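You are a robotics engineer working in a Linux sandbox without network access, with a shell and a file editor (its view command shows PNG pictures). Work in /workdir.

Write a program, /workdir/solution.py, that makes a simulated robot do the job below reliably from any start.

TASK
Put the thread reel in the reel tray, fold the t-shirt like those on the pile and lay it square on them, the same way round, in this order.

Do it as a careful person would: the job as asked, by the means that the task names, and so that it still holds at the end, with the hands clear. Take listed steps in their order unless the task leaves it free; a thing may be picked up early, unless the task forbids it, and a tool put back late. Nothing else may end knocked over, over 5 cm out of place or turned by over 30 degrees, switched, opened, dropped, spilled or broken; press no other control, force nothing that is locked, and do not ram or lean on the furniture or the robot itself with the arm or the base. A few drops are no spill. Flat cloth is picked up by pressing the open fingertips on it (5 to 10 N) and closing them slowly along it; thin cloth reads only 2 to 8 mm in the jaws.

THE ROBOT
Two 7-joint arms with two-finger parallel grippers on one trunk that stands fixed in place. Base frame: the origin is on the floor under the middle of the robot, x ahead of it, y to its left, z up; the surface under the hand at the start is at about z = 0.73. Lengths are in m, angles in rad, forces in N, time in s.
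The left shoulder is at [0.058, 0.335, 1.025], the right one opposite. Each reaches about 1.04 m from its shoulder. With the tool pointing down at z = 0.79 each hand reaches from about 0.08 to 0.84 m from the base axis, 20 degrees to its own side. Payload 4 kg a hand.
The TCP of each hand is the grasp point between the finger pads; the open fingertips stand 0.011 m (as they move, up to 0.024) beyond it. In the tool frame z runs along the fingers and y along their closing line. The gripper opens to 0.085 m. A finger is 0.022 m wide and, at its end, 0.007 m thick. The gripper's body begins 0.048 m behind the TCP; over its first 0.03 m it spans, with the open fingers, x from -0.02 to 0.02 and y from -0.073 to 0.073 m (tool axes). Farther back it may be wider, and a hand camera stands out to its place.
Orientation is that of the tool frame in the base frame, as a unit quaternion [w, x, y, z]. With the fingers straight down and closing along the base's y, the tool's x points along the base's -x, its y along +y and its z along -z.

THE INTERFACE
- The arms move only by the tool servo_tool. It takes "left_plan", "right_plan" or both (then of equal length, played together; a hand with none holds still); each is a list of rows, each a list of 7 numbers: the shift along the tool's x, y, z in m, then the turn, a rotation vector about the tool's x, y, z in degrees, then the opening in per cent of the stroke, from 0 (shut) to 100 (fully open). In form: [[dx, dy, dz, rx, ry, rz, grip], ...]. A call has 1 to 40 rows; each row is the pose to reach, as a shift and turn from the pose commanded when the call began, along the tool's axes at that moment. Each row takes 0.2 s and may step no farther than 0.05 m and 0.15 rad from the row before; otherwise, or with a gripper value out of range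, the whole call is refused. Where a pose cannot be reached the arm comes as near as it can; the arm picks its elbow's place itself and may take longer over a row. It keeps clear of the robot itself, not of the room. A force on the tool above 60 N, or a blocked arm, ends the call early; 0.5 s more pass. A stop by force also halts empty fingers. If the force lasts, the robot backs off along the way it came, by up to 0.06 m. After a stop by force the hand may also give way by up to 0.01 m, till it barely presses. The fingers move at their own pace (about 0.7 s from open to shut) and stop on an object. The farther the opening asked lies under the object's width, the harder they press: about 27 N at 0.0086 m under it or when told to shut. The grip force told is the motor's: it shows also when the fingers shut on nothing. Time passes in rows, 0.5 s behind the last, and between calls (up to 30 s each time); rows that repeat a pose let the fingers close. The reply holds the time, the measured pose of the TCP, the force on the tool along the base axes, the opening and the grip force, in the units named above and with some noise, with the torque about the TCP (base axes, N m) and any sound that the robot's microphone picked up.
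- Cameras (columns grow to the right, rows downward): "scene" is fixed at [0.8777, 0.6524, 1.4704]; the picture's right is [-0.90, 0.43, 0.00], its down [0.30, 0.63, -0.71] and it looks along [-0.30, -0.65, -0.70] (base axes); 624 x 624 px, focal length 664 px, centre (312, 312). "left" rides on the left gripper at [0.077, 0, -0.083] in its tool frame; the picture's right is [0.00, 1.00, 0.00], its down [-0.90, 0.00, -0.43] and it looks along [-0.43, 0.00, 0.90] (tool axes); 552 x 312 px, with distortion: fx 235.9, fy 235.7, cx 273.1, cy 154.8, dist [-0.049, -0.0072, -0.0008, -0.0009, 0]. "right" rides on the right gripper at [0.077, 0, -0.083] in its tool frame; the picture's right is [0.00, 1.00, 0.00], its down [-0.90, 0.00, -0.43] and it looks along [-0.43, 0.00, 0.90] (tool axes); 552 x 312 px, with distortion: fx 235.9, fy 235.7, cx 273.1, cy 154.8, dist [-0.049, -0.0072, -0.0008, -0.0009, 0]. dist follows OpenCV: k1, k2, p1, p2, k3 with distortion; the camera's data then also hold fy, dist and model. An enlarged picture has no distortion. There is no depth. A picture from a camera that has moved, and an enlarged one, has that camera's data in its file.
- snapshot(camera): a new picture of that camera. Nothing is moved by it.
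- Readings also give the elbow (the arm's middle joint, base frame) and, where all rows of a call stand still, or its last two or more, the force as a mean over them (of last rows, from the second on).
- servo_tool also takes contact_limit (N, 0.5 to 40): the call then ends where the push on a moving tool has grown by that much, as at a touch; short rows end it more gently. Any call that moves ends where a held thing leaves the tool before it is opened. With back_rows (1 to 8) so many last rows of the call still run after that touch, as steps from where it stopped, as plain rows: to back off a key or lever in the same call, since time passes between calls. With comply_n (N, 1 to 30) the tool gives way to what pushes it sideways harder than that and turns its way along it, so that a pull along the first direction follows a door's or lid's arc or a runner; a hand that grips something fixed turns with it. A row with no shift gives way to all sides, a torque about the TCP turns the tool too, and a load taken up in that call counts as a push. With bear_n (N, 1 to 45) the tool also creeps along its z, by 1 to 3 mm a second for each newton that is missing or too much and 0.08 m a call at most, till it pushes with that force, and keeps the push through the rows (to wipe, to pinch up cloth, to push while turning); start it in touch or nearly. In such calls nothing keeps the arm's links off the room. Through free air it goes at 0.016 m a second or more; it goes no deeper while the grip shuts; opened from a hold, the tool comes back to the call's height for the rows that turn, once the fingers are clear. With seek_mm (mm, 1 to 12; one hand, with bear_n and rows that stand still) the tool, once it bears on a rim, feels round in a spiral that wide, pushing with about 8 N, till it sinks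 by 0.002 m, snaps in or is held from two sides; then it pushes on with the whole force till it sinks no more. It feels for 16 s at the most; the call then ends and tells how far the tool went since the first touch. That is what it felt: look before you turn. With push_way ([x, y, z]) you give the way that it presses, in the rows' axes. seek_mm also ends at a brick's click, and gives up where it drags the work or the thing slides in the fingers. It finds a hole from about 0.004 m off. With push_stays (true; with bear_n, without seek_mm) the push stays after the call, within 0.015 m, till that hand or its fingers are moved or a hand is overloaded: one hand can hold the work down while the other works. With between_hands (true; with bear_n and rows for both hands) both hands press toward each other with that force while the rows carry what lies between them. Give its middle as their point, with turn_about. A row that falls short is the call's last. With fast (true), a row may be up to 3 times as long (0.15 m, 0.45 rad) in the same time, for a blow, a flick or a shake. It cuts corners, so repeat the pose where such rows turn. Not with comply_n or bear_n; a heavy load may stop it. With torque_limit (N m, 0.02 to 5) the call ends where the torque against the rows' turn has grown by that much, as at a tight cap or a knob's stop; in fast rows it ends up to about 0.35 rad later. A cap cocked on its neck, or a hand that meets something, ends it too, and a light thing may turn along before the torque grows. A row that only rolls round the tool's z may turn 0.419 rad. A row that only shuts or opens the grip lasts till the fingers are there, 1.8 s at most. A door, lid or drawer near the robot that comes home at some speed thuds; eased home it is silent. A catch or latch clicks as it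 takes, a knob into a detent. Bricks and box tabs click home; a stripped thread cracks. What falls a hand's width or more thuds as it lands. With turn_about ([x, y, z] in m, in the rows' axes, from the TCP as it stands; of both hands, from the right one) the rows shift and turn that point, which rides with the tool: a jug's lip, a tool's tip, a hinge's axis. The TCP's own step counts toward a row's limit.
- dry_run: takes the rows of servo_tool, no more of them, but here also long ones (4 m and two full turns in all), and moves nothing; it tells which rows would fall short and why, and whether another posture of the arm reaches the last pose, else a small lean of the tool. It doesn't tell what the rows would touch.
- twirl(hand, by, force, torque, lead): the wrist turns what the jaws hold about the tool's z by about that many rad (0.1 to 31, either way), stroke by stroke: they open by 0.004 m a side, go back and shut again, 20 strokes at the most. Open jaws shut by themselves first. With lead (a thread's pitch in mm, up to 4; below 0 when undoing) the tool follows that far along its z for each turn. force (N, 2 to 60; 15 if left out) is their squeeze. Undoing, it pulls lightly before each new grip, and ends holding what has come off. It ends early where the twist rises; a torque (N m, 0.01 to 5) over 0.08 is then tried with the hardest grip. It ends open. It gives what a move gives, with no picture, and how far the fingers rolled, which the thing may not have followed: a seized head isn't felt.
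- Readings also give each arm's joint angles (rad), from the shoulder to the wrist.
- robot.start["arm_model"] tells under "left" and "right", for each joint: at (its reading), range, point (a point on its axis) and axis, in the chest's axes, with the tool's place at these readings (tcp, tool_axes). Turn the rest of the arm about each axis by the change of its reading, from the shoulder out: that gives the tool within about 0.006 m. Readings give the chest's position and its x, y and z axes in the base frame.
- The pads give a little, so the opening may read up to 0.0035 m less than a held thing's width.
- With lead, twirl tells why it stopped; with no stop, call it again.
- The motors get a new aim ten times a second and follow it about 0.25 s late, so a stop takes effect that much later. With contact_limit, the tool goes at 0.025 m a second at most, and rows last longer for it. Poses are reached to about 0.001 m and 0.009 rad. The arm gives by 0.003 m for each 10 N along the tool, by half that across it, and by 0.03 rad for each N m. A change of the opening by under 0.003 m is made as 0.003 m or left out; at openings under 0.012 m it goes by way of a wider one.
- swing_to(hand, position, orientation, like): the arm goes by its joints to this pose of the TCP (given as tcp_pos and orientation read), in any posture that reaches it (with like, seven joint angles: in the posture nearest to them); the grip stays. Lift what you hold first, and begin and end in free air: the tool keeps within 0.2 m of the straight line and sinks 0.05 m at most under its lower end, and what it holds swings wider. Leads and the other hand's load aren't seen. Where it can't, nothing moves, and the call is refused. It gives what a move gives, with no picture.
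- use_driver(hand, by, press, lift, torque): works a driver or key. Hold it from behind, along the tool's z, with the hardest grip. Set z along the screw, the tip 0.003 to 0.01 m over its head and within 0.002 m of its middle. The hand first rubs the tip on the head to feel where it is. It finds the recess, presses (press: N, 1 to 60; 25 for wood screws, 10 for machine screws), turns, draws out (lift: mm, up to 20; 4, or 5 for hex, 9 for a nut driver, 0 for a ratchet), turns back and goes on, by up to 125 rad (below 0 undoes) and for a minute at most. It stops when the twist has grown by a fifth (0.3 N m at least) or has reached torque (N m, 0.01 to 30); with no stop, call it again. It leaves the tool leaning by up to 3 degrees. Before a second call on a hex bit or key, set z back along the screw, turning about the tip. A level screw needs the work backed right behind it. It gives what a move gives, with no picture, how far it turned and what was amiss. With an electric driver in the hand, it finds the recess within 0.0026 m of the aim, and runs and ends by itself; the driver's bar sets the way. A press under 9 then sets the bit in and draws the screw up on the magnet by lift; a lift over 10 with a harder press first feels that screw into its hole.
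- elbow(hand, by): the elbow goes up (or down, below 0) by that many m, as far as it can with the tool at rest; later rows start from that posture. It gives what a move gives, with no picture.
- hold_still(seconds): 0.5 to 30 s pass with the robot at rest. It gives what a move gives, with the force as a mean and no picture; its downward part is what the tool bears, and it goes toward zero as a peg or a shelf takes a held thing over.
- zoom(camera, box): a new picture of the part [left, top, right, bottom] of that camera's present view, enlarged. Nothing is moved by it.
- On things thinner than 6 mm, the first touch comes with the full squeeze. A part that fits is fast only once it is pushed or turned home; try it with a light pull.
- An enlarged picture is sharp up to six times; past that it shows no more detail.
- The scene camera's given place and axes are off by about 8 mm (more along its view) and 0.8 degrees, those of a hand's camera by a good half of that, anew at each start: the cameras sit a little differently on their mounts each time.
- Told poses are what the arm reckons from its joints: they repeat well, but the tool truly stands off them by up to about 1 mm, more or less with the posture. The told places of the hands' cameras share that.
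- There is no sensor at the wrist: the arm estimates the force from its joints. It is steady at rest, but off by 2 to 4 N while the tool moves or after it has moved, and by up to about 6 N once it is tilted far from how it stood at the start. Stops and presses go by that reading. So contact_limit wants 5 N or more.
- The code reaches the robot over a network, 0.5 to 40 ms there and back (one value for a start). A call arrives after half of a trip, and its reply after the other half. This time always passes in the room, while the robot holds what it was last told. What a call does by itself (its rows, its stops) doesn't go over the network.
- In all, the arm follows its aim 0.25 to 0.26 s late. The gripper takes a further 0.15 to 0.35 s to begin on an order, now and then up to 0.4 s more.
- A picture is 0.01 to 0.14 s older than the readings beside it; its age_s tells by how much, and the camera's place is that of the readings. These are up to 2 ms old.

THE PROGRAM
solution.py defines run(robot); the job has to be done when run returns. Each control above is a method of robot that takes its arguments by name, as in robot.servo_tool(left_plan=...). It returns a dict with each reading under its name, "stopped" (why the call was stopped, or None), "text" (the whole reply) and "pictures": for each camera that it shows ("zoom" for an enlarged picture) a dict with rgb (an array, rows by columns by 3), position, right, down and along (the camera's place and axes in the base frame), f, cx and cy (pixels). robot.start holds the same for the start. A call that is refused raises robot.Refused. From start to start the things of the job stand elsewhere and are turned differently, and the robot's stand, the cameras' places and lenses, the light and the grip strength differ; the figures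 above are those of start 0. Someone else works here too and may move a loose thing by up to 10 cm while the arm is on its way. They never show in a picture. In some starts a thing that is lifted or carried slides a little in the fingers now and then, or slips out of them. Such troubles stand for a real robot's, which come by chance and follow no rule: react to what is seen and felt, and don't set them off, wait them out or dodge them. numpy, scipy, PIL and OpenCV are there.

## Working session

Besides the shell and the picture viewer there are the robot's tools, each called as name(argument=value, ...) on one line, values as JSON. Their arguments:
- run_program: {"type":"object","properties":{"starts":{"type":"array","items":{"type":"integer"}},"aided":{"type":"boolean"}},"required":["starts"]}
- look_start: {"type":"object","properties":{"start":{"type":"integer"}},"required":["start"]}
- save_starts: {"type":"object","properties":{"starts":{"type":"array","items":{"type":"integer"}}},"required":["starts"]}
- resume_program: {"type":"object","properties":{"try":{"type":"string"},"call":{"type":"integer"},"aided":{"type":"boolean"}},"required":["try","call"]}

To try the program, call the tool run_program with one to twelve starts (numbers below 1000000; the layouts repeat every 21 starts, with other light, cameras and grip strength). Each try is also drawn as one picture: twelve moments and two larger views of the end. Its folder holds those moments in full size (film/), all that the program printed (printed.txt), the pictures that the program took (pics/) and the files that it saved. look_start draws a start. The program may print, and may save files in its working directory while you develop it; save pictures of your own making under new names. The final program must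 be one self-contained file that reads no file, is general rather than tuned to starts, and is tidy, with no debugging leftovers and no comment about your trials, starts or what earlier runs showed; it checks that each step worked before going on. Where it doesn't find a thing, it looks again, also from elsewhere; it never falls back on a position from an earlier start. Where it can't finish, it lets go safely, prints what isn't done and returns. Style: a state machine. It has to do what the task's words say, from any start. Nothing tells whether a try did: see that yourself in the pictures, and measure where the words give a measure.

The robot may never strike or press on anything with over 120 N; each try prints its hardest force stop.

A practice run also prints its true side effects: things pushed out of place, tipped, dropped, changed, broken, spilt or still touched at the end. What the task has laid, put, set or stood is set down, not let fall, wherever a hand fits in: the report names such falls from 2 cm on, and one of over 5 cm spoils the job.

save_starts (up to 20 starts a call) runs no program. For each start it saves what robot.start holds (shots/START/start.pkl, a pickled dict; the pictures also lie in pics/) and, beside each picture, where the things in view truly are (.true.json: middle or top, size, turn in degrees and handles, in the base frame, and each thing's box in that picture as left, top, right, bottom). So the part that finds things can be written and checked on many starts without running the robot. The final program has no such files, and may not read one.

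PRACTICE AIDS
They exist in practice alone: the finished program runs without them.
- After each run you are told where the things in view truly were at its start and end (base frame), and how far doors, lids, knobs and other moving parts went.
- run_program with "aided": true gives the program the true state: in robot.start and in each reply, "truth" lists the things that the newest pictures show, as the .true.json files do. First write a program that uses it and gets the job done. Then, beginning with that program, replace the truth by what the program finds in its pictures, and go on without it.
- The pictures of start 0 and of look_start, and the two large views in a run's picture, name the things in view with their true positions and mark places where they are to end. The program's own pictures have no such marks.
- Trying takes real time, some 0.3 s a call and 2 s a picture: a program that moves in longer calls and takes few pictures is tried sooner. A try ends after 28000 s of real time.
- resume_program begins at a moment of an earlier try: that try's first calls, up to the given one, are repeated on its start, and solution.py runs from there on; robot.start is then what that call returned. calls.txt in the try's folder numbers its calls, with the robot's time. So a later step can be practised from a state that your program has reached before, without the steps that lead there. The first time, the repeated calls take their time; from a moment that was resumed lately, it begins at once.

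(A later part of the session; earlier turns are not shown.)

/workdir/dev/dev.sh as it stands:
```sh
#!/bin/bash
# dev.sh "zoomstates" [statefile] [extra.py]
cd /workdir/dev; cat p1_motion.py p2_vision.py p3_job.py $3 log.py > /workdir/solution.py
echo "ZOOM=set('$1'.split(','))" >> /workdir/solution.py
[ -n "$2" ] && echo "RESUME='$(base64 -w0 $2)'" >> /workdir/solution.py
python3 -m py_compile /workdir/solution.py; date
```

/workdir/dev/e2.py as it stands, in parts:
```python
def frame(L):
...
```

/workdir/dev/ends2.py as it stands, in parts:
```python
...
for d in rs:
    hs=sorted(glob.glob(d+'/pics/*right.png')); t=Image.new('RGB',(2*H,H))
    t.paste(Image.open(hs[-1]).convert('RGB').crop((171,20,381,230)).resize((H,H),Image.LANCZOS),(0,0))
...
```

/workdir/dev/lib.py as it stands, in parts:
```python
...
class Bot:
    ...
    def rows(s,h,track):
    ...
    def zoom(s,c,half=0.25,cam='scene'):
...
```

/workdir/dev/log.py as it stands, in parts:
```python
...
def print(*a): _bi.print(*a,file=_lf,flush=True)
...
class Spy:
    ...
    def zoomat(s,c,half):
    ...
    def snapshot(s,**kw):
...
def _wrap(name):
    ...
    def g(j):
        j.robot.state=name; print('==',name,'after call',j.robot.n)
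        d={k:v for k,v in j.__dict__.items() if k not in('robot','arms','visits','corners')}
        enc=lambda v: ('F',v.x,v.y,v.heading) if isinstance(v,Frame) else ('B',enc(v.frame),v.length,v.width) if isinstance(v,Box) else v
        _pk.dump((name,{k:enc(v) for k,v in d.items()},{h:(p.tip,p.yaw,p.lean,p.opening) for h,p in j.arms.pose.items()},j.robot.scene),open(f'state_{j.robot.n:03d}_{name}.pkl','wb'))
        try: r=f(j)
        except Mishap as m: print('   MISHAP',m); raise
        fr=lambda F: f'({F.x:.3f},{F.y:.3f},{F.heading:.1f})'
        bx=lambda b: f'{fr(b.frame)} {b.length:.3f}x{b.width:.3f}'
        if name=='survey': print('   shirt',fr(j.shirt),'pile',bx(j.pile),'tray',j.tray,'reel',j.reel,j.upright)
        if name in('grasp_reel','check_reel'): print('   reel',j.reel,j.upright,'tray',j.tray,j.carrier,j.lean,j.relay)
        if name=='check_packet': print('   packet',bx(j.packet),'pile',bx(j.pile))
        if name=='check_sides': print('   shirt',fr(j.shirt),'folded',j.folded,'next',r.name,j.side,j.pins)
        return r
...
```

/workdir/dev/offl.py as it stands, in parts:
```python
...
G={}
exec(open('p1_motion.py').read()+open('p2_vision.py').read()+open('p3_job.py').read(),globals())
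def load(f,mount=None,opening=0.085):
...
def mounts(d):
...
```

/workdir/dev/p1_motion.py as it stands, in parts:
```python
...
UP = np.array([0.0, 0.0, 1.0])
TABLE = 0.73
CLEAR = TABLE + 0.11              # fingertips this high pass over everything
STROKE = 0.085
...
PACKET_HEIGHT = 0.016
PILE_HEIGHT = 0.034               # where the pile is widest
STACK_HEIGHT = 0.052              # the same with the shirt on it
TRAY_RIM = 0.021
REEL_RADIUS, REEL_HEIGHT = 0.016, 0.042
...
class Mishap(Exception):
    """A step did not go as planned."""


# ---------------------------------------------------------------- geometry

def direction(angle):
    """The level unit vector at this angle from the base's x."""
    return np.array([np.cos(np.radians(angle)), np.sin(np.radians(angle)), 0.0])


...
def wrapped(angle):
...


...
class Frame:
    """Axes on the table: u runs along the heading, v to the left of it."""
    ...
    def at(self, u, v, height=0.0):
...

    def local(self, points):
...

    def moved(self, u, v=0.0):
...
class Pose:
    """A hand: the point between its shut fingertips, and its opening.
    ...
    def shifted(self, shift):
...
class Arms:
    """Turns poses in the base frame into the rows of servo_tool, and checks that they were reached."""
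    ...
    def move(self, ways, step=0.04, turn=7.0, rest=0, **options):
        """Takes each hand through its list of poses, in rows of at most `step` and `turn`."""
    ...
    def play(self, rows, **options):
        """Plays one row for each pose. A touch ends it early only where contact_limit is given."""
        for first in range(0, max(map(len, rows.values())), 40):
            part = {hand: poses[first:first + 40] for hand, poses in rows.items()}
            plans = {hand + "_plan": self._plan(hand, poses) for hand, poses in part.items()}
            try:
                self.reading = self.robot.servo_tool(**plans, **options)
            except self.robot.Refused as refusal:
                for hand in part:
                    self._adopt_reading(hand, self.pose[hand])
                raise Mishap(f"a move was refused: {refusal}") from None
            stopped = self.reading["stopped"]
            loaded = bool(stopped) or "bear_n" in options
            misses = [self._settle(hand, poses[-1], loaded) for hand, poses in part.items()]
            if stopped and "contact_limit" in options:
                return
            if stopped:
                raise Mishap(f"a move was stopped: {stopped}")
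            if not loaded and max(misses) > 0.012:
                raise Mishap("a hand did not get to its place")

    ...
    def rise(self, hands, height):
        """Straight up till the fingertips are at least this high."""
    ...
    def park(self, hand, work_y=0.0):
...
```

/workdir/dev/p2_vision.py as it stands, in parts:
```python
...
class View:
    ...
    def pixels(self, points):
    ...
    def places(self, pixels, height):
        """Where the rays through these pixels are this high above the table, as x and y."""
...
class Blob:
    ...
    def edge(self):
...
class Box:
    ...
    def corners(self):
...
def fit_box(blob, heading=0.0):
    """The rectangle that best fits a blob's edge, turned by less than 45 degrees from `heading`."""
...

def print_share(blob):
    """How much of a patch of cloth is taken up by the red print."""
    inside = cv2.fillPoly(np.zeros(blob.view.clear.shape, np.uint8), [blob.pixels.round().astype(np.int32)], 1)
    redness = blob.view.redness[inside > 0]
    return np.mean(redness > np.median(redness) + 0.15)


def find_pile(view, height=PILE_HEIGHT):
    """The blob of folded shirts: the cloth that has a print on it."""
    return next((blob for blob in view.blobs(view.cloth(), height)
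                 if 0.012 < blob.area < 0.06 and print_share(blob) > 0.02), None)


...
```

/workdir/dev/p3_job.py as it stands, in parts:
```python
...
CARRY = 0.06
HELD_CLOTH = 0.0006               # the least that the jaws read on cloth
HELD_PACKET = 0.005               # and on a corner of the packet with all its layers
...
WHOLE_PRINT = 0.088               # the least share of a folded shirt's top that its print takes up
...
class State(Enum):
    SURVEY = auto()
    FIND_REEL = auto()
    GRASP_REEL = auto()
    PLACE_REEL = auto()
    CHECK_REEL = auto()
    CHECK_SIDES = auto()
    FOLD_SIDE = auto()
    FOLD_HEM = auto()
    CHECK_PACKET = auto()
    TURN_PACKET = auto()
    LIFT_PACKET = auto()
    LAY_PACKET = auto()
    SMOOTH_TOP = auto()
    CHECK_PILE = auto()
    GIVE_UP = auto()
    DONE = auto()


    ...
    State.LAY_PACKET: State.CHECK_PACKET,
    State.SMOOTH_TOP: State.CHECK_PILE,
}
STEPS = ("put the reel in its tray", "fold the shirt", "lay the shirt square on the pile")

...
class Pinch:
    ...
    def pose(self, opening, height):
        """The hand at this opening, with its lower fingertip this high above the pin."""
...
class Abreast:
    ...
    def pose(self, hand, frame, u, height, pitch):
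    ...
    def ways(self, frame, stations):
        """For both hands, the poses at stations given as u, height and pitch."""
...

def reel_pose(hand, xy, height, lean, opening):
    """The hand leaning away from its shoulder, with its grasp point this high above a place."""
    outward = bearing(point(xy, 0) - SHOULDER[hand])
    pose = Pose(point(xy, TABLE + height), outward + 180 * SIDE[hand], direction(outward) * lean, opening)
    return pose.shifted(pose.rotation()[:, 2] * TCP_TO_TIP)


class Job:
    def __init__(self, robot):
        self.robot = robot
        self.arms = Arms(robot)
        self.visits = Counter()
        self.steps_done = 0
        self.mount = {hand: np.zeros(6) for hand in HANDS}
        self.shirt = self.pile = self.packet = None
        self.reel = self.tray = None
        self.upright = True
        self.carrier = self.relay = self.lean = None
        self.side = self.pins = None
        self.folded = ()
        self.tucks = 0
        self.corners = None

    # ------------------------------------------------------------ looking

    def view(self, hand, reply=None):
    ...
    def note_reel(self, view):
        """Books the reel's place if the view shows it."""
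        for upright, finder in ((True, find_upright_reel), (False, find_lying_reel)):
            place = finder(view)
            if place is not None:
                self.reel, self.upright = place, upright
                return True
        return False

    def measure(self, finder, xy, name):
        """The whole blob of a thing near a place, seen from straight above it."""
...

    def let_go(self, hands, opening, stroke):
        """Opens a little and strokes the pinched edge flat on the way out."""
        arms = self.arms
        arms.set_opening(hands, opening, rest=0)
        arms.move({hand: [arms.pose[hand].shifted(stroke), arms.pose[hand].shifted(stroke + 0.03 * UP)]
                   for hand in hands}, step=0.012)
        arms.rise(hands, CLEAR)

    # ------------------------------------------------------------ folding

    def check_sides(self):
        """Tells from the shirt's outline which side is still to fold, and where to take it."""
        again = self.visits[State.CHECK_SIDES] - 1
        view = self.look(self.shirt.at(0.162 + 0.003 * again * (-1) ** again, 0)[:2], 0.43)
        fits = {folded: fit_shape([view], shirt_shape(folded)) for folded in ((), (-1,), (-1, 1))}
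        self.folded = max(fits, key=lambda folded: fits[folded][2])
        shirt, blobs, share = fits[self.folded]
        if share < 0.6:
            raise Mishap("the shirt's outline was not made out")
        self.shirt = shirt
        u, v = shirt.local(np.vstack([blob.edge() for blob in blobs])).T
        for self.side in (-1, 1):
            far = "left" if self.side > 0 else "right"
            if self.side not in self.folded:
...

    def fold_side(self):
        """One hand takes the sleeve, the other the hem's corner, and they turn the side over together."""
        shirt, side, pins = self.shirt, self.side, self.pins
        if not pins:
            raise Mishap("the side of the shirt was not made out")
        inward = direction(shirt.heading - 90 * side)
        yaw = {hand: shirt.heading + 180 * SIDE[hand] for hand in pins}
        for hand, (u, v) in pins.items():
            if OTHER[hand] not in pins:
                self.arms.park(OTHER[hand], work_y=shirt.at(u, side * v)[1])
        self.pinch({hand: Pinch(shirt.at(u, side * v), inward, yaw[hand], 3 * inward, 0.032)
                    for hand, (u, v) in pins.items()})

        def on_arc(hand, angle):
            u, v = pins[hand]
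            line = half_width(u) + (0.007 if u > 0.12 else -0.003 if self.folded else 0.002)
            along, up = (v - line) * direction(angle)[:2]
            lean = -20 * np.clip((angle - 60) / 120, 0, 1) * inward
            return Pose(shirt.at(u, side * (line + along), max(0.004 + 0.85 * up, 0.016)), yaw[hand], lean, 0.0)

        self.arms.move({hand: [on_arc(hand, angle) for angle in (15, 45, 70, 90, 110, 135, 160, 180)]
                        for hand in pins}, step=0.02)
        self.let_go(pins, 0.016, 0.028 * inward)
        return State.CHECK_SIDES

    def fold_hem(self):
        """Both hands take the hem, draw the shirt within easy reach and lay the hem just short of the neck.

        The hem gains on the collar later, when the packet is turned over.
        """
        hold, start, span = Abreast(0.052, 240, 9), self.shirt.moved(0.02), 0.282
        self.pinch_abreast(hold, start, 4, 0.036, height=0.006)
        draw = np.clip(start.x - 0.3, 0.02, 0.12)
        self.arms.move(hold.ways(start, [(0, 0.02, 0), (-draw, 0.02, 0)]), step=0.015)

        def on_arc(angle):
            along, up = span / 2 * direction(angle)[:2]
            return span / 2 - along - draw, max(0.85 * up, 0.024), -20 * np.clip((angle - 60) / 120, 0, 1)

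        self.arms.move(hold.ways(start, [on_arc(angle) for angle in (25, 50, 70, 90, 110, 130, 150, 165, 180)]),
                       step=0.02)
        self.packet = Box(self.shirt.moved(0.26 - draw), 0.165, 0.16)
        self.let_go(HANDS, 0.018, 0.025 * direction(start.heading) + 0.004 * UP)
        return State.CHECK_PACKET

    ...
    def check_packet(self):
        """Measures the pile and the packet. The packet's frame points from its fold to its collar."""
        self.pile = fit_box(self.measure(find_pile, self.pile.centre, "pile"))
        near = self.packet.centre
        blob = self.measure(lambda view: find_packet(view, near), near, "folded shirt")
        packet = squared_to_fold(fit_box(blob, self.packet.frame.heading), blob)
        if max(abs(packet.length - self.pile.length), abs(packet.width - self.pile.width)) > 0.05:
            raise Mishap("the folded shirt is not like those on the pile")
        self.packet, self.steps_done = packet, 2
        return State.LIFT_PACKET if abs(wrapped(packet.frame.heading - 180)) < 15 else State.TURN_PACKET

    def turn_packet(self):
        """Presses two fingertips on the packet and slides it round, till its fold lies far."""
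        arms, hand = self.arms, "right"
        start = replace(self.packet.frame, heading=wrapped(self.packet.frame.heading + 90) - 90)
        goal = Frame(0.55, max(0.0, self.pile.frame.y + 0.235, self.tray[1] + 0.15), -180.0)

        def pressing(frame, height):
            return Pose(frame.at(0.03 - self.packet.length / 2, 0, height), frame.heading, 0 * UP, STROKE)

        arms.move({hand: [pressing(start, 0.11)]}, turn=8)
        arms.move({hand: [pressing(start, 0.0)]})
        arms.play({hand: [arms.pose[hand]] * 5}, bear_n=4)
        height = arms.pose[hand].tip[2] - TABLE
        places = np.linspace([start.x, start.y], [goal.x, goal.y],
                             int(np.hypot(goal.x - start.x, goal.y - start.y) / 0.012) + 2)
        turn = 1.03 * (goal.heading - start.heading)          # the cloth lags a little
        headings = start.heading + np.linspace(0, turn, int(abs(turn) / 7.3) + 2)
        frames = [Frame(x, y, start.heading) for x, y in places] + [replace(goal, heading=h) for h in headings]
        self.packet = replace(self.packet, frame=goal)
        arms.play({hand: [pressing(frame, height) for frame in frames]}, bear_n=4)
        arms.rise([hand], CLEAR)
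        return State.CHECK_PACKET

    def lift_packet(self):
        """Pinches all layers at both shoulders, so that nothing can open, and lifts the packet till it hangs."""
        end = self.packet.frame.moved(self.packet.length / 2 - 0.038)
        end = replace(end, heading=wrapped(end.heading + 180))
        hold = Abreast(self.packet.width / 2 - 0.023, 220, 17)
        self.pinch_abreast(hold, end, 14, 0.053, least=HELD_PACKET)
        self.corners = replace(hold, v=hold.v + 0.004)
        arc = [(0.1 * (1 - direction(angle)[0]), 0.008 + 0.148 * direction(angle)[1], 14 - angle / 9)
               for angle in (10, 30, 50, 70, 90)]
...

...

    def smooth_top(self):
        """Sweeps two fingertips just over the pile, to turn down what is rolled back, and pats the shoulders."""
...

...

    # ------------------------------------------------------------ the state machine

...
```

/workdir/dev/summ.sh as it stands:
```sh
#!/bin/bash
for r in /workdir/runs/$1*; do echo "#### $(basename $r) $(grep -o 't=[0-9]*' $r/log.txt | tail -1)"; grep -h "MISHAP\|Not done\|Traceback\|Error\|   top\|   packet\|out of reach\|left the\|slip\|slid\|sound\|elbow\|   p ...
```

View /workdir/pics/s.jpg

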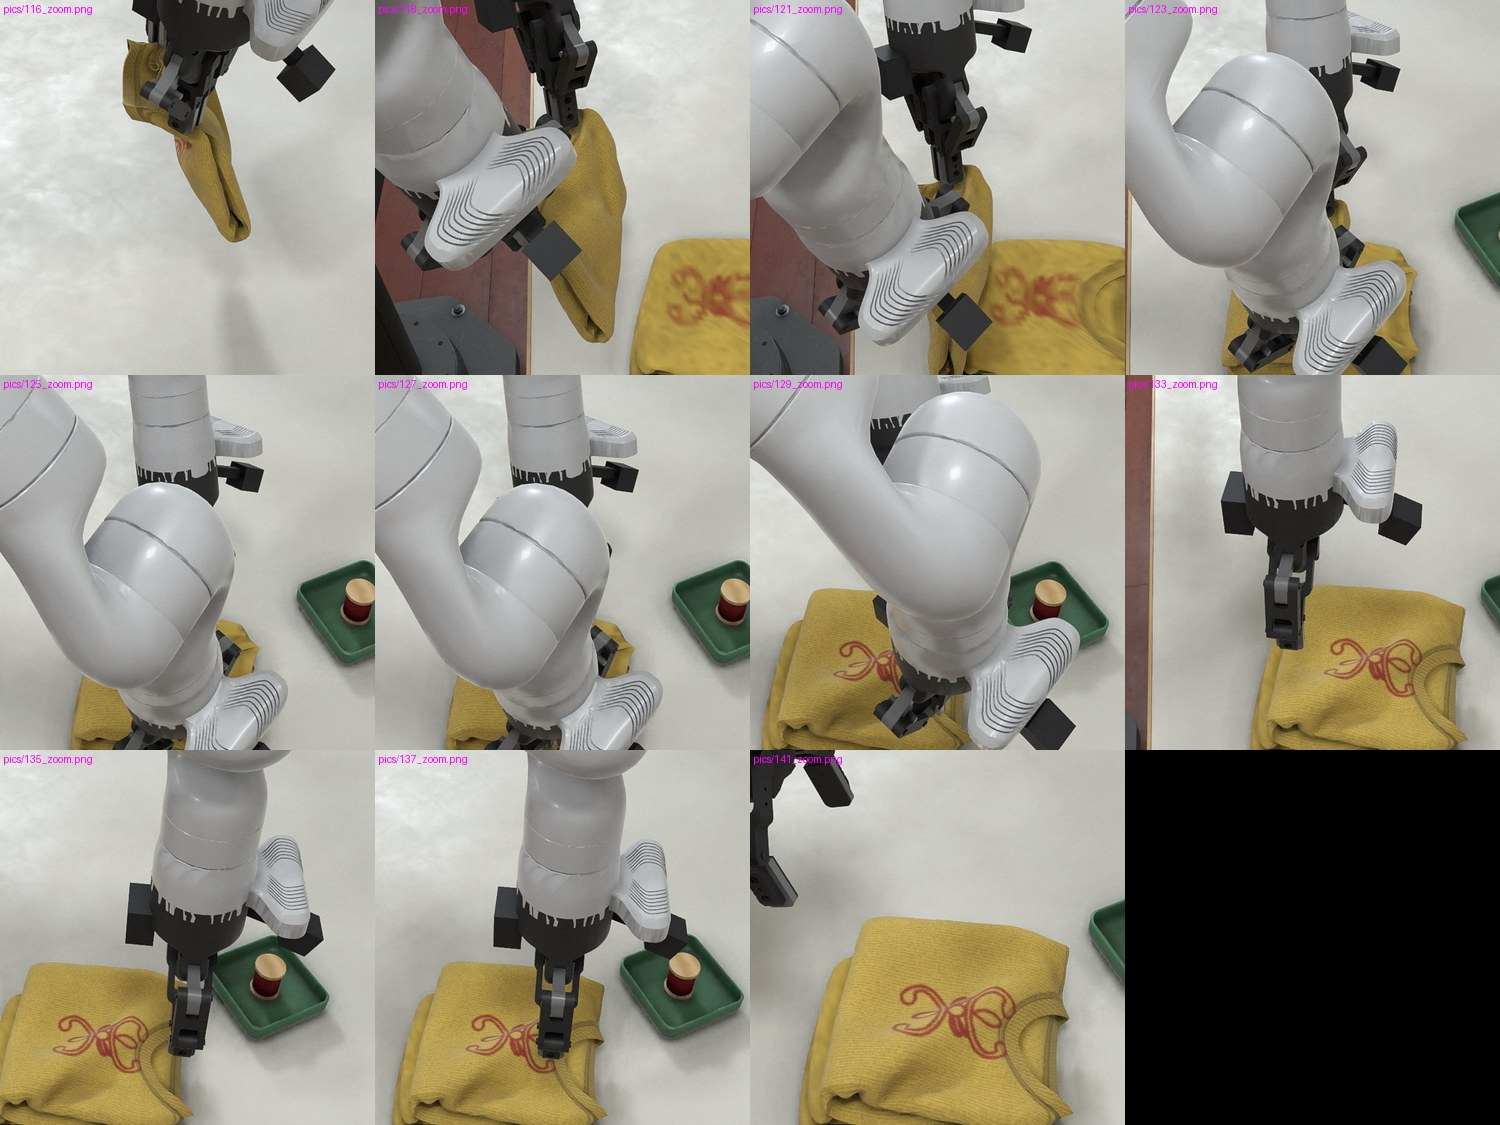

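```bash
cd /workdir/dev && tail -4 /workdir/runs/036_start81/calls.txt; ls /workdir/runs/036_start81/*.pkl; cat > x9.py <<'E'


def _slide(self):
    arms=self.arms; pile=self.pile.frame; r=self.robot
    def z():
        r.state='check_pile'; r.n+=1; L=r.r.snapshot(camera='scene'); r.zoomat([*self.pile.centre,0.77],0.14); r.state='x'
        print([ (t['centre'],t.get('yaw')) for t in L['truth'] if t['name'].startswith('folded')])
    P=lambda u,h: Pose(pile.at(u,0,h),pile.heading-180,0*UP,STROKE)
    for u,d,f in ((-0.035,-0.025,3),(0.045,0.02,3),(-0.045,-0.02,2)):
        arms.move({"right":[P(u,0.12),P(u,0.04)]},step=0.02)
        arms.play({"right":[arms.pose["right"]]*6},bear_n=f)
        h=arms.pose['right'].tip[2]-TABLE
        arms.play({"right":[P(u+s,h) for s in np.linspace(0,d,6)]+[P(u+d,h)]},bear_n=f)
        arms.move({"right":[P(u+d,0.14)]},step=0.012)
        z()
    return State.DONE
Job.check_pile=_slide
E
./dev.sh "" /workdir/runs/036_start81/state_021_check_pile.pkl x9.py
```

```text
109 230.9 s zoom
110 232.8 s servo_tool
111 232.8 s snapshot
112 232.8 s zoom
/workdir/runs/036_start81/state_000_lift_packet.pkl
/workdir/runs/036_start81/state_002_lay_packet.pkl
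/workdir/runs/036_start81/state_014_smooth_top.pkl
/workdir/runs/036_start81/state_021_check_pile.pkl
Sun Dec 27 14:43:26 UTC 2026
```

resume_program(try="036_start81", call=110, aided=true)

```text
start 81: the program ran to its end; ended at 258 s after 18 calls; force stops 0; side effects: none; picture: runs/037_start81/film.png
truly, at the start (base frame, m): thread reel middle [0.514, 0.198, 0.751], turned -167.0 degrees; reel tray top [0.761, -0.265, 0.734], turned -76.0 degrees; yellow t-shirt middle [0.559, 0.017, 0.732], its own corners (two of the hem, then the upper outer ends) [[0.387, -0.13, 0.732], [0.367, 0.138, 0.735], [0.631, 0.232, 0.733], [0.661, -0.185, 0.733]], the middle of its top edge [0.719, 0.029, 0.732], 100% lying open; folded yellow t-shirt middle [0.544, -0.329, 0.76], turned -105.0 degrees; folded yellow t-shirt middle [0.539, -0.344, 0.74], turned -107.0 degrees
truly, at the end (base frame, m): thread reel middle [0.76, -0.266, 0.755], turned 150.0 degrees; reel tray top [0.761, -0.265, 0.734], turned -76.0 degrees; yellow t-shirt middle [0.543, -0.323, 0.781], its own corners (two of the hem, then the upper outer ends) [[0.621, -0.314, 0.779], [0.598, -0.356, 0.779], [0.572, -0.293, 0.779], [0.567, -0.348, 0.783]], the middle of its top edge [0.627, -0.356, 0.771], 30% lying open; folded yellow t-shirt middle [0.544, -0.329, 0.76], turned -105.0 degrees; folded yellow t-shirt middle [0.539, -0.344, 0.74], turned -107.0 degrees; reel tray middle [0.761, -0.265, 0.741], turned -76.0 degrees
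```

```bash
cd /workdir/runs/037_start81 && grep -v "T own" log.txt | sed 's/ q[-0-9.,]* E[0-9.]*//g' | cut -c1-170 && python3 -c "
from PIL import Image, ImageDraw
import glob
fs=sorted(glob.glob('pics/*zoom.png'))[-3:]
W=Image.new('RGB',(1500,500))
for i,f in enumerate(fs):
    im=Image.open(f).convert('RGB').resize((500,500),Image.LANCZOS); ImageDraw.Draw(im).text((3,3),f,fill=(255,0,255))
    W.paste(im,(i*500,0))
W.save('/workdir/pics/s.jpg',quality=88)"
```

```text
== check_pile after call 0
[1] t=235 n9  | r [ 0.506 -0.317  0.77 ] e1/0 F1 o85.3
[2] t=237 n6 bear_n  | r [ 0.506 -0.317  0.769] e2/0 F2 o85.3
[3] t=239 n7 bear_n  | r [ 0.482 -0.311  0.765] e3/0 F1 o85.3
[4] t=241 n9  | r [ 0.481 -0.31   0.869] e1/0 F-0 o85.3
   JUDGE corners(89,81) [[-83, -68], [76, -75], [81, 82], [-66, 91]] mid [2. 7.] neck [91. -4.] top 0.806 pile est [-5. -0.] -1.8
[([0.544, -0.329, 0.76], -105.0), ([0.539, -0.344, 0.74], -107.0)]
[7] t=244 n10  | r [ 0.582 -0.341  0.77 ] e0/0 F0 o85.3
[8] t=245 n6 bear_n  | r [ 0.582 -0.341  0.766] e4/0 F3 o85.3
[9] t=247 n7 bear_n  | r [ 0.601 -0.346  0.766] e1/0 F2 o85.3
[10] t=250 n9  | r [ 0.601 -0.346  0.869] e1/0 F-1 o85.3
   JUDGE corners(89,81) [[-76, -69], [80, -78], [92, 86], [-63, 93]] mid [8. 8.] neck [94. -5.] top 0.798 pile est [-5. -0.] -1.8
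[([0.544, -0.329, 0.76], -105.0), ([0.539, -0.344, 0.74], -107.0)]
[13] t=252 n10  | r [ 0.497 -0.315  0.77 ] e1/0 F0 o85.3
[14] t=254 n6 bear_n  | r [ 0.497 -0.315  0.766] e4/0 F2 o85.3
[15] t=256 n7 bear_n  | r [ 0.477 -0.309  0.765] e1/0 F2 o85.3
[16] t=258 n9  | r [ 0.476 -0.309  0.87 ] e0/0 F-1 o85.3
   JUDGE corners(89,81) [[-83, -68], [73, -79], [78, 81], [-67, 91]] mid [0. 6.] neck [87. -5.] top 0.806 pile est [-5. -0.] -1.8
[([0.544, -0.329, 0.76], -105.0), ([0.539, -0.344, 0.74], -107.0)]
```

View /workdir/pics/s.jpg

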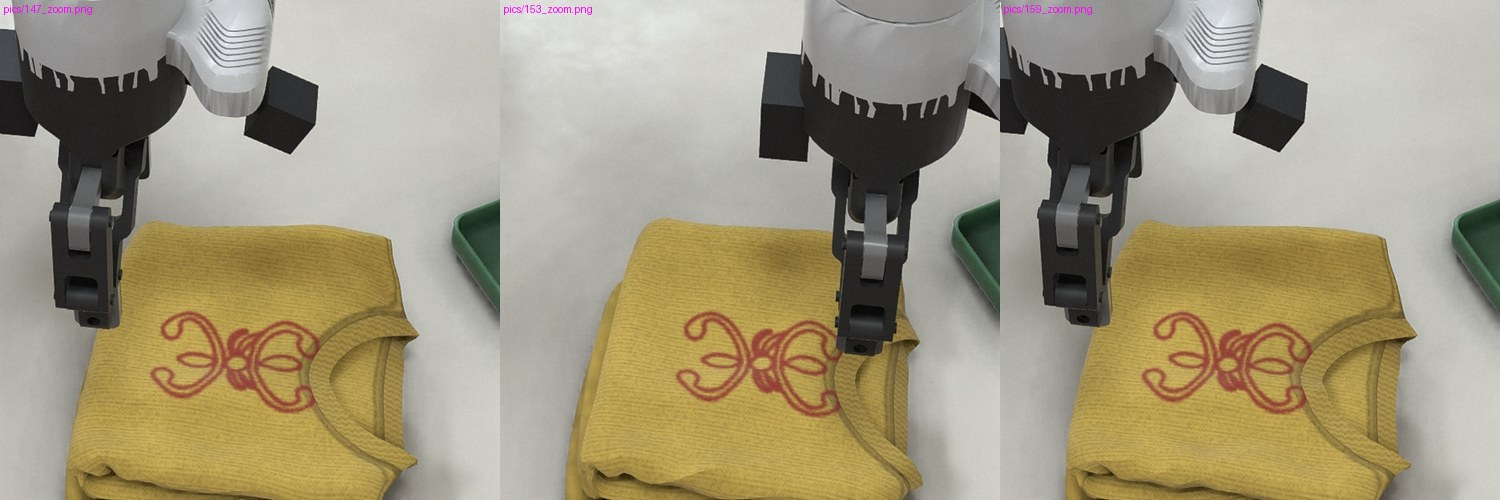

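```bash
cd /workdir/dev && cat > t6.py <<'E'
exec(open('offl.py').read())
import re
from multiprocessing import Pool
def red(blob,h):
    inside = cv2.fillPoly(np.zeros(blob.view.clear.shape, np.uint8), [blob.pixels.round().astype(np.int32)], 1)>0
    v=blob.view; r=inside&(v.redness>np.median(v.redness[inside])+0.15)
    return v.places(np.argwhere(r)[:,::-1],h)
def one(d):
  try:
    m=mounts(d); fs=sorted(glob.glob(d+'/pics/*right.png'))
    top=find_pile(load(fs[-1],m),STACK_HEIGHT)
    for f in fs[-3::-1]:
        b=find_pile(load(f,m))
        if b and b.whole and print_share(b)>0.03: break
    pile=fit_box(b); a=pile.frame.local(red(b,0.04))*1000; t=pile.frame.local(red(top,0.064))*1000
    e=pile.frame.local(top.edge())*1000; J=''
    try: J=[l for l in open(d+'/log.txt') if 'JUDGE' in l][-1]; J=re.search(r'mid.*?neck \[.*?\]',J).group(0)
    except: pass
    near=np.median(e[(e[:,0]<-50)&(abs(e[:,1])<50),0]); far=np.median(e[(e[:,0]>50)&(abs(e[:,1])<60),0])
    return f"{d.split('/')[-1]:16} pile {a.mean(0).round()} {np.median(a[:,0]):.0f} top {t.mean(0).round()} {np.median(t[:,0]):.0f} near {near:.0f} far {far:.0f} share {print_share(top):.3f} {J}"
  except Exception as x: return d+' '+repr(x)
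with Pool(4) as p:
    for l in p.map(one,sorted(sum((glob.glob(f'/workdir/runs/{k}*') for k in sys.argv[1:]),[]))): print(l)
E
python3 t6.py 028 030 032 035
```

```text
028_start100003  pile [-13.   7.] -12 top [-21.  -0.] -20 near -87 far 76 share 0.105 mid [-16.   0.] neck [65. -8.]
028_start205009  pile [-10.   8.] -9 top [-13.  -1.] -12 near -81 far 91 share 0.100 mid [ 7. -1.] neck [73. -7.]
028_start310012  pile [-14.   7.] -12 top [-14.   4.] -13 near -83 far 80 share 0.105 mid [-7.  5.] neck [72. -6.]
028_start415018  pile [-13.   7.] -12 top [-14.   5.] -13 near -84 far 80 share 0.103 mid [-9.  6.] neck [73. -8.]
028_start520019  pile [-14.   6.] -12 top [-15.  12.] -14 near -84 far 80 share 0.105 mid [-8.  7.] neck [72. -2.]
028_start625025  pile [-12.   7.] -11 top [-11.   5.] -10 near -78 far 84 share 0.110 mid [3. 7.] neck [76. -7.]
028_start730031  pile [-13.   7.] -11 top [-23.   4.] -22 near -90 far 75 share 0.103 mid [-16.   5.] neck [ 63. -11.]
028_start835008  pile [-13.   8.] -11 top [-23.  -1.] -23 near -93 far 74 share 0.104 mid [-18.   2.] neck [63. -5.]
030_start1       pile [-13.   7.] -12 top [-11.  -7.] -11 near -79 far 86 share 0.102 mid [0. 0.] neck [76.  3.]
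030_start12      pile [-12.   7.] -10 top [-10.  -2.] -9 near -80 far 87 share 0.105 mid [-4. -1.] neck [77. -2.]
030_start15      pile [-14.   7.] -12 top [-11.  -4.] -11 near -81 far 83 share 0.105 mid [-4. -3.] neck [76. -1.]
030_start17      pile [-12.   7.] -11 top [-19.  -1.] -18 near -84 far 78 share 0.104 mid [-6. -1.] neck [68. -0.]
030_start4       pile [-14.   7.] -12 top [-20.   0.] -20 near -93 far 76 share 0.102 mid [-17.   5.] neck [66. -3.]
030_start44      pile [-13.   7.] -11 top [-20.   1.] -19 near -84 far 77 share 0.104 mid [-11.   4.] neck [67. -3.]
030_start5       pile [-13.   6.] -11 top [-12.  -3.] -11 near -79 far 82 share 0.100 mid [-1.  5.] neck [75. -6.]
030_start9       pile [-13.   7.] -12 top [-11.   0.] -10 near -80 far 87 share 0.103 mid [5. 2.] neck [75.  6.]
032_start20      pile [-13.   7.] -11 top [-11.  -1.] -10 near -78 far 82 share 0.105 
032_start47      pile [-13.   7.] -12 top [-24.   6.] -23 near -87 far 75 share 0.104 
032_start48      pile [-13.   8.] -11 top [-17.  -2.] -17 near -82 far 79 share 0.105 
/workdir/runs/032_start50 AttributeError("'NoneType' object has no attribute 'view'")
032_start53      pile [-13.   8.] -11 top [-17.  -6.] -16 near -87 far 76 share 0.101 
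032_start56      pile [-13.   7.] -12 top [-17.  -4.] -16 near -79 far 91 share 0.106 
032_start58      pile [-15.   7.] -13 top [-18.   3.] -18 near -82 far 79 share 0.106 
032_start60      pile [-12.   6.] -11 top [-28.   2.] -27 near -94 far 74 share 0.100 
032_start61      pile [-13.   7.] -12 top [-18.  -3.] -17 near -81 far 82 share 0.109 
032_start63      pile [-12.   7.] -10 top [-9.  2.] -8 near -79 far 89 share 0.101 
032_start66      pile [-14.   7.] -13 top [-18.   1.] -18 near -89 far 75 share 0.108 
032_start70      pile [-13.   6.] -11 top [-15.   2.] -14 near -80 far 89 share 0.104 
035_start41      pile [-13.   8.] -11 top [-6. -5.] -6 near -77 far 91 share 0.105 
035_start64      pile [-13.   7.] -11 top [-13.  -2.] -12 near -79 far 87 share 0.104 
035_start65      pile [-13.   7.] -11 top [-12.  -5.] -11 near -78 far 93 share 0.100 
035_start67      pile [-13.   7.] -11 top [-2. -4.] -2 near -80 far 96 share 0.102 
035_start71      pile [-14.   7.] -12 top [-22.   4.] -21 near -83 far 77 share 0.111 
035_start72      pile [-14.   6.] -12 top [-10.  -1.] -9 near -80 far 92 share 0.102 
035_start73      pile [-14.   7.] -12 top [-18.  -0.] -18 near -85 far 76 share 0.107 
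035_start75      pile [-12.   6.] -11 top [-8.  0.] -8 near -80 far 87 share 0.104 
035_start76      pile [-14.   7.] -13 top [-15.  -3.] -15 near -81 far 82 share 0.105 
035_start78      pile [-13.   7.] -11 top [-6.  4.] -6 near -79 far 92 share 0.098 
035_start80      pile [-13.   7.] -12 top [-12.   6.] -11 near -79 far 94 share 0.100 
035_start81      pile [-12.   7.] -11 top [20.  2.] 21 near -80 far 92 share 0.093 
```

```bash
cd /workdir/dev && cp p3_job.py p3_v3.py && cp /workdir/solution.py /workdir/dev/solution_035.py && python3 - <<'E'
s=open('p1_motion.py').read()
s=s.replace('''    """A step did not go as planned."""

''','''    """A step did not go as planned."""


class Slip(Mishap):
    """What a hand held has left its fingers."""

''')
s=s.replace('''                raise Mishap(f"a move was stopped: {stopped}")''','''                raise (Slip if "left the tool" in stopped else Mishap)(f"a move was stopped: {stopped}")''')
open('p1_motion.py','w').write(s)

s=open('p2_vision.py').read()
old=s[s.index('def print_share(blob):'):s.index('def find_pile(')]
new='''def print_on(blob):
    """The share of a patch of cloth that the red print takes up, and the pixels of the print."""
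    inside = cv2.fillPoly(np.zeros(blob.view.clear.shape, np.uint8), [blob.pixels.round().astype(np.int32)], 1) > 0
    red = inside & (blob.view.redness > np.median(blob.view.redness[inside]) + 0.15)
    return red.sum() / inside.sum(), np.argwhere(red)[:, ::-1]


def print_share(blob):
    return print_on(blob)[0]


def print_middle(blob, height):
    return blob.view.places(print_on(blob)[1], height).mean(axis=0)


'''
s=s.replace(old,new)
open('p2_vision.py','w').write(s)

s=open('p1_motion.py').read()
s=s.replace('''PILE_HEIGHT = 0.034               # where the pile is widest
STACK_HEIGHT = 0.052              # the same with the shirt on it
''','''PILE_HEIGHT, PILE_TOP = 0.034, 0.04         # where the pile is widest, and its top
STACK_HEIGHT, STACK_TOP = 0.052, 0.064      # the same with the shirt on it
''')
open('p1_motion.py','w').write(s)

s=open('p3_job.py').read()
s=s.replace('''    SMOOTH_TOP = auto()
''','''    SMOOTH_TOP = auto()
    SQUARE_TOP = auto()
''')
s=s.replace('''    State.SMOOTH_TOP: State.CHECK_PILE,
''','''    State.SMOOTH_TOP: State.CHECK_PILE,
    State.SQUARE_TOP: State.CHECK_PILE,
''')
s=s.replace('''        self.corners = None

''','''        self.corners = None
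        self.pile_print = self.offset = None

''')
s=s.replace('''    def let_go(self, hands, opening, stroke):''','''    def turn_over(self, arcs):
        """Carries a pinched edge along an arc. If one hand loses it, the other follows to where it falls."""
        try:
            self.arms.move(arcs, step=0.02)
        except Slip:
            gaps = sum(np.linalg.norm([pose.tip - self.arms.pose[hand].tip for pose in arc], axis=1)
                       for hand, arc in arcs.items())
            way = 1 if gaps[-1] < gaps[0] else -1
            self.arms.move({hand: arc[gaps.argmin()::way] for hand, arc in arcs.items()}, step=0.02)
            if way < 0:
                raise

    def let_go(self, hands, opening, stroke):''')
s=s.replace('''        arms.rise(hands, CLEAR)

    # ------------------------------------------------------------ folding
''','''        arms.rise(hands, CLEAR)

    def press(self, frame, floor=0.0):
        """Sets the right hand's open fingertips lightly on the cloth at a frame's origin."""
        arms = self.arms
        arms.move({"right": [upright(frame, floor + 0.11)]}, turn=8)
        arms.move({"right": [upright(frame, floor)]})
        arms.play({"right": [arms.pose["right"]] * 5}, bear_n=LIGHT_PRESS)

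    def slide(self, frames):
        """Slides the cloth under the pressing fingertips through these frames, and lifts off."""
        height = self.arms.pose["right"].tip[2] - TABLE
        self.arms.play({"right": [upright(frame, height) for frame in frames]}, bear_n=LIGHT_PRESS)
        self.arms.rise(["right"], CLEAR)

    # ------------------------------------------------------------ folding
''')
s=s.replace('''        self.arms.move({hand: [on_arc(hand, angle) for angle in (15, 45, 70, 90, 110, 135, 160, 180)]
                        for hand in pins}, step=0.02)
''','''        self.turn_over({hand: [on_arc(hand, angle) for angle in (15, 45, 70, 90, 110, 135, 160, 180)]
                        for hand in pins})
''')
s=s.replace('''        self.arms.move(hold.ways(start, [on_arc(angle) for angle in (25, 50, 70, 90, 110, 130, 150, 165, 180)]),
                       step=0.02)
''','''        self.turn_over(hold.ways(start, [on_arc(angle) for angle in (25, 50, 70, 90, 110, 130, 150, 165, 180)]))
''')
s=s.replace('''        self.pile = fit_box(self.measure(find_pile, self.pile.centre, "pile"))
        near''','''        pile = self.measure(find_pile, self.pile.centre, "pile")
        self.pile, self.pile_print = fit_box(pile), print_middle(pile, PILE_TOP)
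        near''')
old=s[s.index('    def turn_packet(self):'):s.index('    def lift_packet(self):')]
new='''    def turn_packet(self):
        """Presses two fingertips on the packet near its fold and slides it round, till the fold lies far."""
        start = replace(self.packet.frame, heading=wrapped(self.packet.frame.heading + 90) - 90)
        goal = Frame(0.55, max(0.0, self.pile.frame.y + 0.235, self.tray[1] + 0.15), -180.0)
        places = np.linspace([start.x, start.y], [goal.x, goal.y],
                             int(np.hypot(goal.x - start.x, goal.y - start.y) / 0.012) + 2)
        turn = 1.03 * (goal.heading - start.heading)          # the cloth lags a little
        headings = start.heading + np.linspace(0, turn, int(abs(turn) / 7.3) + 2)
        frames = [Frame(x, y, start.heading) for x, y in places] + [replace(goal, heading=h) for h in headings]
        frames = [frame.moved(0.03 - self.packet.length / 2) for frame in frames]
        self.press(frames[0])
        self.packet = replace(self.packet, frame=goal)
        self.slide(frames)
        return State.CHECK_PACKET

'''
s=s.replace(old,new)
old=s[s.index('    def smooth_top(self):'):s.index('    # ------------------------------------------------------------ the state machine')]
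new='''    def on_pile(self, u):
        """The right hand's frame this far from the pile's middle toward its collars."""
        return replace(self.pile.frame.moved(u), heading=self.pile.frame.heading - 180)

    def smooth_top(self):
        """Sweeps two fingertips just over the pile, to turn down what is rolled back, and pats the shoulders."""
        sweep = [(-0.045, 0.14), (-0.045, 0.063), (0.08, 0.07), (0.09, 0.12)]
        pat = [(0.055, 0.11), (0.055, 0.044), (0.055, 0.043), (0.055, 0.11)]
        over, *way = (upright(self.on_pile(u), height) for u, height in sweep + pat)
        self.arms.park("left")
        self.arms.move({"right": [over]})
        self.arms.move({"right": way}, step=0.012)
        return State.CHECK_PILE

    def square_top(self):
        """Draws the shirt along the pile by its leading end, till its print lies over the one below."""
        shift = -np.clip(self.offset, -0.03, 0.03)
        start = 0.035 * np.sign(shift)
        self.press(self.on_pile(start), PILE_TOP)
        self.slide([self.on_pile(start + shift * share) for share in (0, 0.2, 0.4, 0.6, 0.8, 1, 1)])
        return State.CHECK_PILE

    def check_pile(self):
        """The whole print has to show on top, over the one below, with nothing standing out from the pile."""
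        blob = self.measure(lambda view: find_pile(view, STACK_HEIGHT), self.pile.centre, "pile")
        self.offset = (print_middle(blob, STACK_TOP) - self.pile_print) @ direction(self.pile.frame.heading)[:2]
        whole = print_share(blob) > WHOLE_PRINT
        if not whole and self.offset < 0.015 and self.visits[State.SMOOTH_TOP] < 3:
            return State.SMOOTH_TOP
        if abs(self.offset) > 0.008 and self.visits[State.SQUARE_TOP] < 3:
            return State.SQUARE_TOP
        overhang = np.abs(self.pile.frame.local(blob.edge())) - self.pile.corners().max(axis=0)
        neat = whole and abs(self.offset) < 0.02 and np.percentile(overhang.max(axis=1), 97) < 0.027
        return State.DONE if neat else State.GIVE_UP

'''
s=s.replace(old,new)
s=s.replace('''def reel_pose(hand, xy''','''def upright(frame, height):
    """The open hand, fingers straight down, this high above a frame's origin and turned with it."""
    return Pose(frame.at(0, 0, height), frame.heading, 0 * UP, STROKE)


def reel_pose(hand, xy''')
s=s.replace('''HELD_CLOTH = 0.0006''','''LIGHT_PRESS = 4                   # N
HELD_CLOTH = 0.0006''')
s=s.replace('upright(','open_hand(').replace('find_open_hand_reel','find_upright_reel')
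open('p3_job.py','w').write(s)
E
grep -n "open_hand\|upright" p3_job.py | cut -c1-140; grep -A14 "== grasp_reel" ../runs/030_start4/log.txt | cut -c1-150; cd ../runs/035_start67; python3 -c "
from PIL import Image
import glob
fs=sorted(glob.glob('film/*.png'))[1:4]; print(fs)
W=Image.new('RGB',(1500,500))
for i,f in enumerate(fs): W.paste(Image.open(f).convert('RGB').resize((500,500),Image.LANCZOS),(i*500,0))
W.save('/workdir/pics/s.jpg',quality=88)"
```

```text
91:def open_hand(frame, height):
112:        self.upright = True
138:        for upright, finder in ((True, find_upright_reel), (False, find_lying_reel)):
141:                self.reel, self.upright = place, upright
191:        return 0.034 if self.upright else 0.03
326:        arms.move({"right": [open_hand(frame, floor + 0.11)]}, turn=8)
327:        arms.move({"right": [open_hand(frame, floor)]})
333:        self.arms.play({"right": [open_hand(frame, height) for frame in frames]}, bear_n=LIGHT_PRESS)
474:        over, *way = (open_hand(self.on_pile(u), height) for u, height in sweep + pat)
== grasp_reel after call 3
[4] t=8 n6  | r [ 0.42 -0.39  0.95] e1/0 F0 o85.1 q-0.1,0.2,0.1,1.9,-0.0,1.1,0.2 E1.44
[5] t=11 n11  | l [0.741 0.345 0.805] e0/0 F0 o85.1 q-0.0,0.8,-0.0,1.8,0.2,-0.1,-0.1 E1.33
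[6] snap left
[7] t=13 n5  | l [0.74  0.344 0.745] e1/0 F-1 o70.3 q-0.0,0.9,0.0,1.8,0.1,-0.2,-0.1 E1.29
[8] t=14 n3  | l [0.74  0.344 0.745] e1/0 F-0 o31.6 q-0.0,0.9,0.0,1.8,0.1,-0.2,-0.1 E1.29
[9] t=15 n3  | l [0.739 0.344 0.805] e1/0 F-1 o31.6 q-0.0,0.8,0.0,1.8,0.1,-0.1,-0.1 E1.33
   reel [0.725 0.343] True tray [ 0.76  -0.197] left 38.0 None
== place_reel after call 9
[10] t=20 n18  | l [ 0.676 -0.134  0.805] e1/0 F-1 o31.6 q0.6,0.9,-0.0,1.4,0.1,0.2,-0.1 E1.28
[11] snap left
[12] t=21 n5  | l [ 0.77  -0.203  0.776] e1/0 F-0 o31.6 q0.6,1.2,-0.1,0.8,0.1,0.5,-0.1 E1.17
[13] t=23 n8 contact_limit stopped in row 8 (left hand): the force on the tool changed by as much as was asked; the commanded pose now lies on the row
[14] t=25 n3  | l [ 0.77  -0.203  0.749] e0/0 F-1 o51.5 q0.6,1.3,-0.1,0.8,0.1,0.4,-0.1 E1.15
[15] t=26 n3  | l [ 0.771 -0.202  0.84 ] e1/0 F-1 o51.5 q0.6,1.1,-0.1,0.7,0.1,0.6,-0.0 E1.20
['film/01_12s.png', 'film/02_31s.png', 'film/03_47s.png']
```

View /workdir/pics/s.jpg

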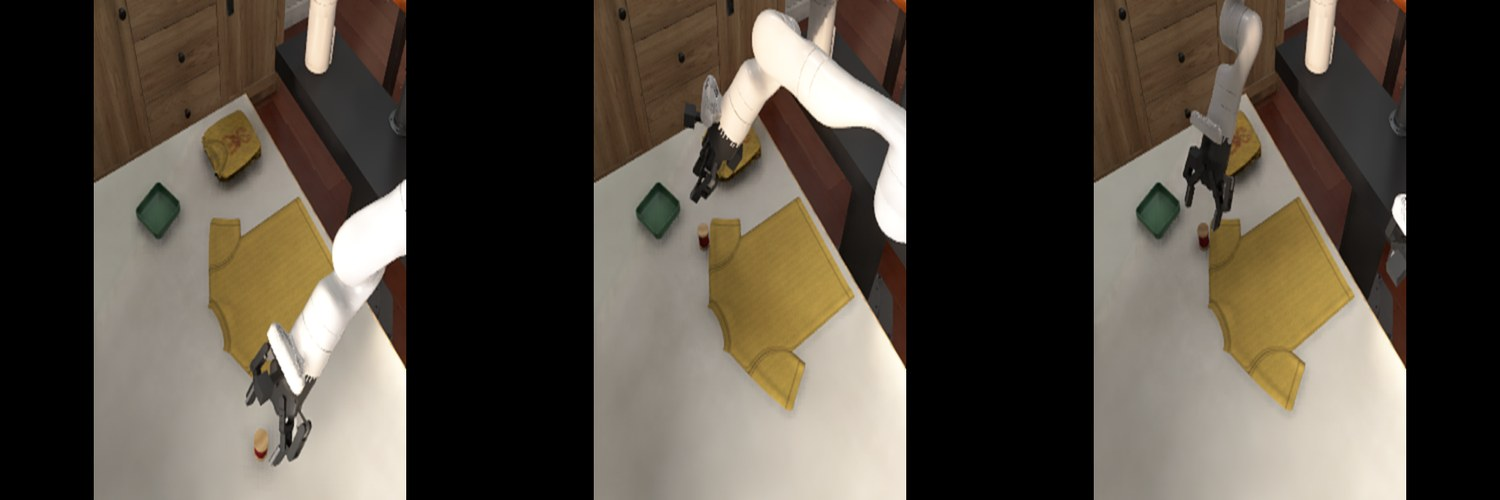

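```bash
cd /workdir/dev && cat > x10.py <<'E'


PLAN={593:(0.02,None),728:(-0.02,None),508:(0.012,('fold_side',1,'left',0.3)),730:(-0.014,('fold_side',1,'right',0.3)),
      697:(0.0,('fold_side',1,'right',0.7)),523:(0.0,('fold_side',2,'left',0.35)),578:(0.0,('fold_side',2,'right',0.7)),
      719:(0.0,('fold_hem',1,'left',0.25)),534:(0.0,('fold_hem',1,'right',0.45)),659:(0.0,('fold_hem',1,'right',0.8)),
      414:(0.028,None),609:(-0.025,('fold_side',2,'left',0.8))}
def _plan(r):
    x=[t for t in r.start['truth'] if t['name']=='thread reel'][0]['centre'][0]*1000
    return PLAN[min(PLAN,key=lambda k:abs(k-x))]
_play=Arms.play; _done=[]
def _p(a,rows,**o):
    r=a.robot; sl=_plan(r)[1]; n=max(map(len,rows.values()))
    if sl and not _done and r.state==sl[0] and r.job.visits[State[sl[0].upper()]]==sl[1] and not o and n>=17 and all(p[0].opening==0 for p in rows.values()):
        _done.append(1); k=int(n*sl[3]); h=sl[2]; print('   MISHAP injected',sl)
        _play(a,{h:p[:k] for h,p in rows.items()})
        p=a.pose[h]; w=replace(p,opening=0.025)
        _play(a,{h:[w,w,w,w.shifted(0.02*UP),w.shifted(0.04*UP),p.shifted(0.04*UP),p.shifted(0.04*UP),p.shifted(0.04*UP)]})
        raise Slip('injected')
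    return _play(a,rows,**o)
Arms.play=_p
_lay=Job.lay_packet
def _l(j):
    keep=j.pile; j.pile=replace(keep,frame=keep.frame.moved(_plan(j.robot)[0])); print('   MISHAP lay offset',_plan(j.robot)[0])
    try: return _lay(j)
    finally: j.pile=keep
Job.lay_packet=_l
E
sed -i "s/        if name=='check_packet'/        if name=='check_pile': print('   offset %.3f'%j.offset,r.name)\n        if name=='check_packet'/" log.py; ./dev.sh "" "" x10.py
```

```text
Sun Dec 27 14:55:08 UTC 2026
```

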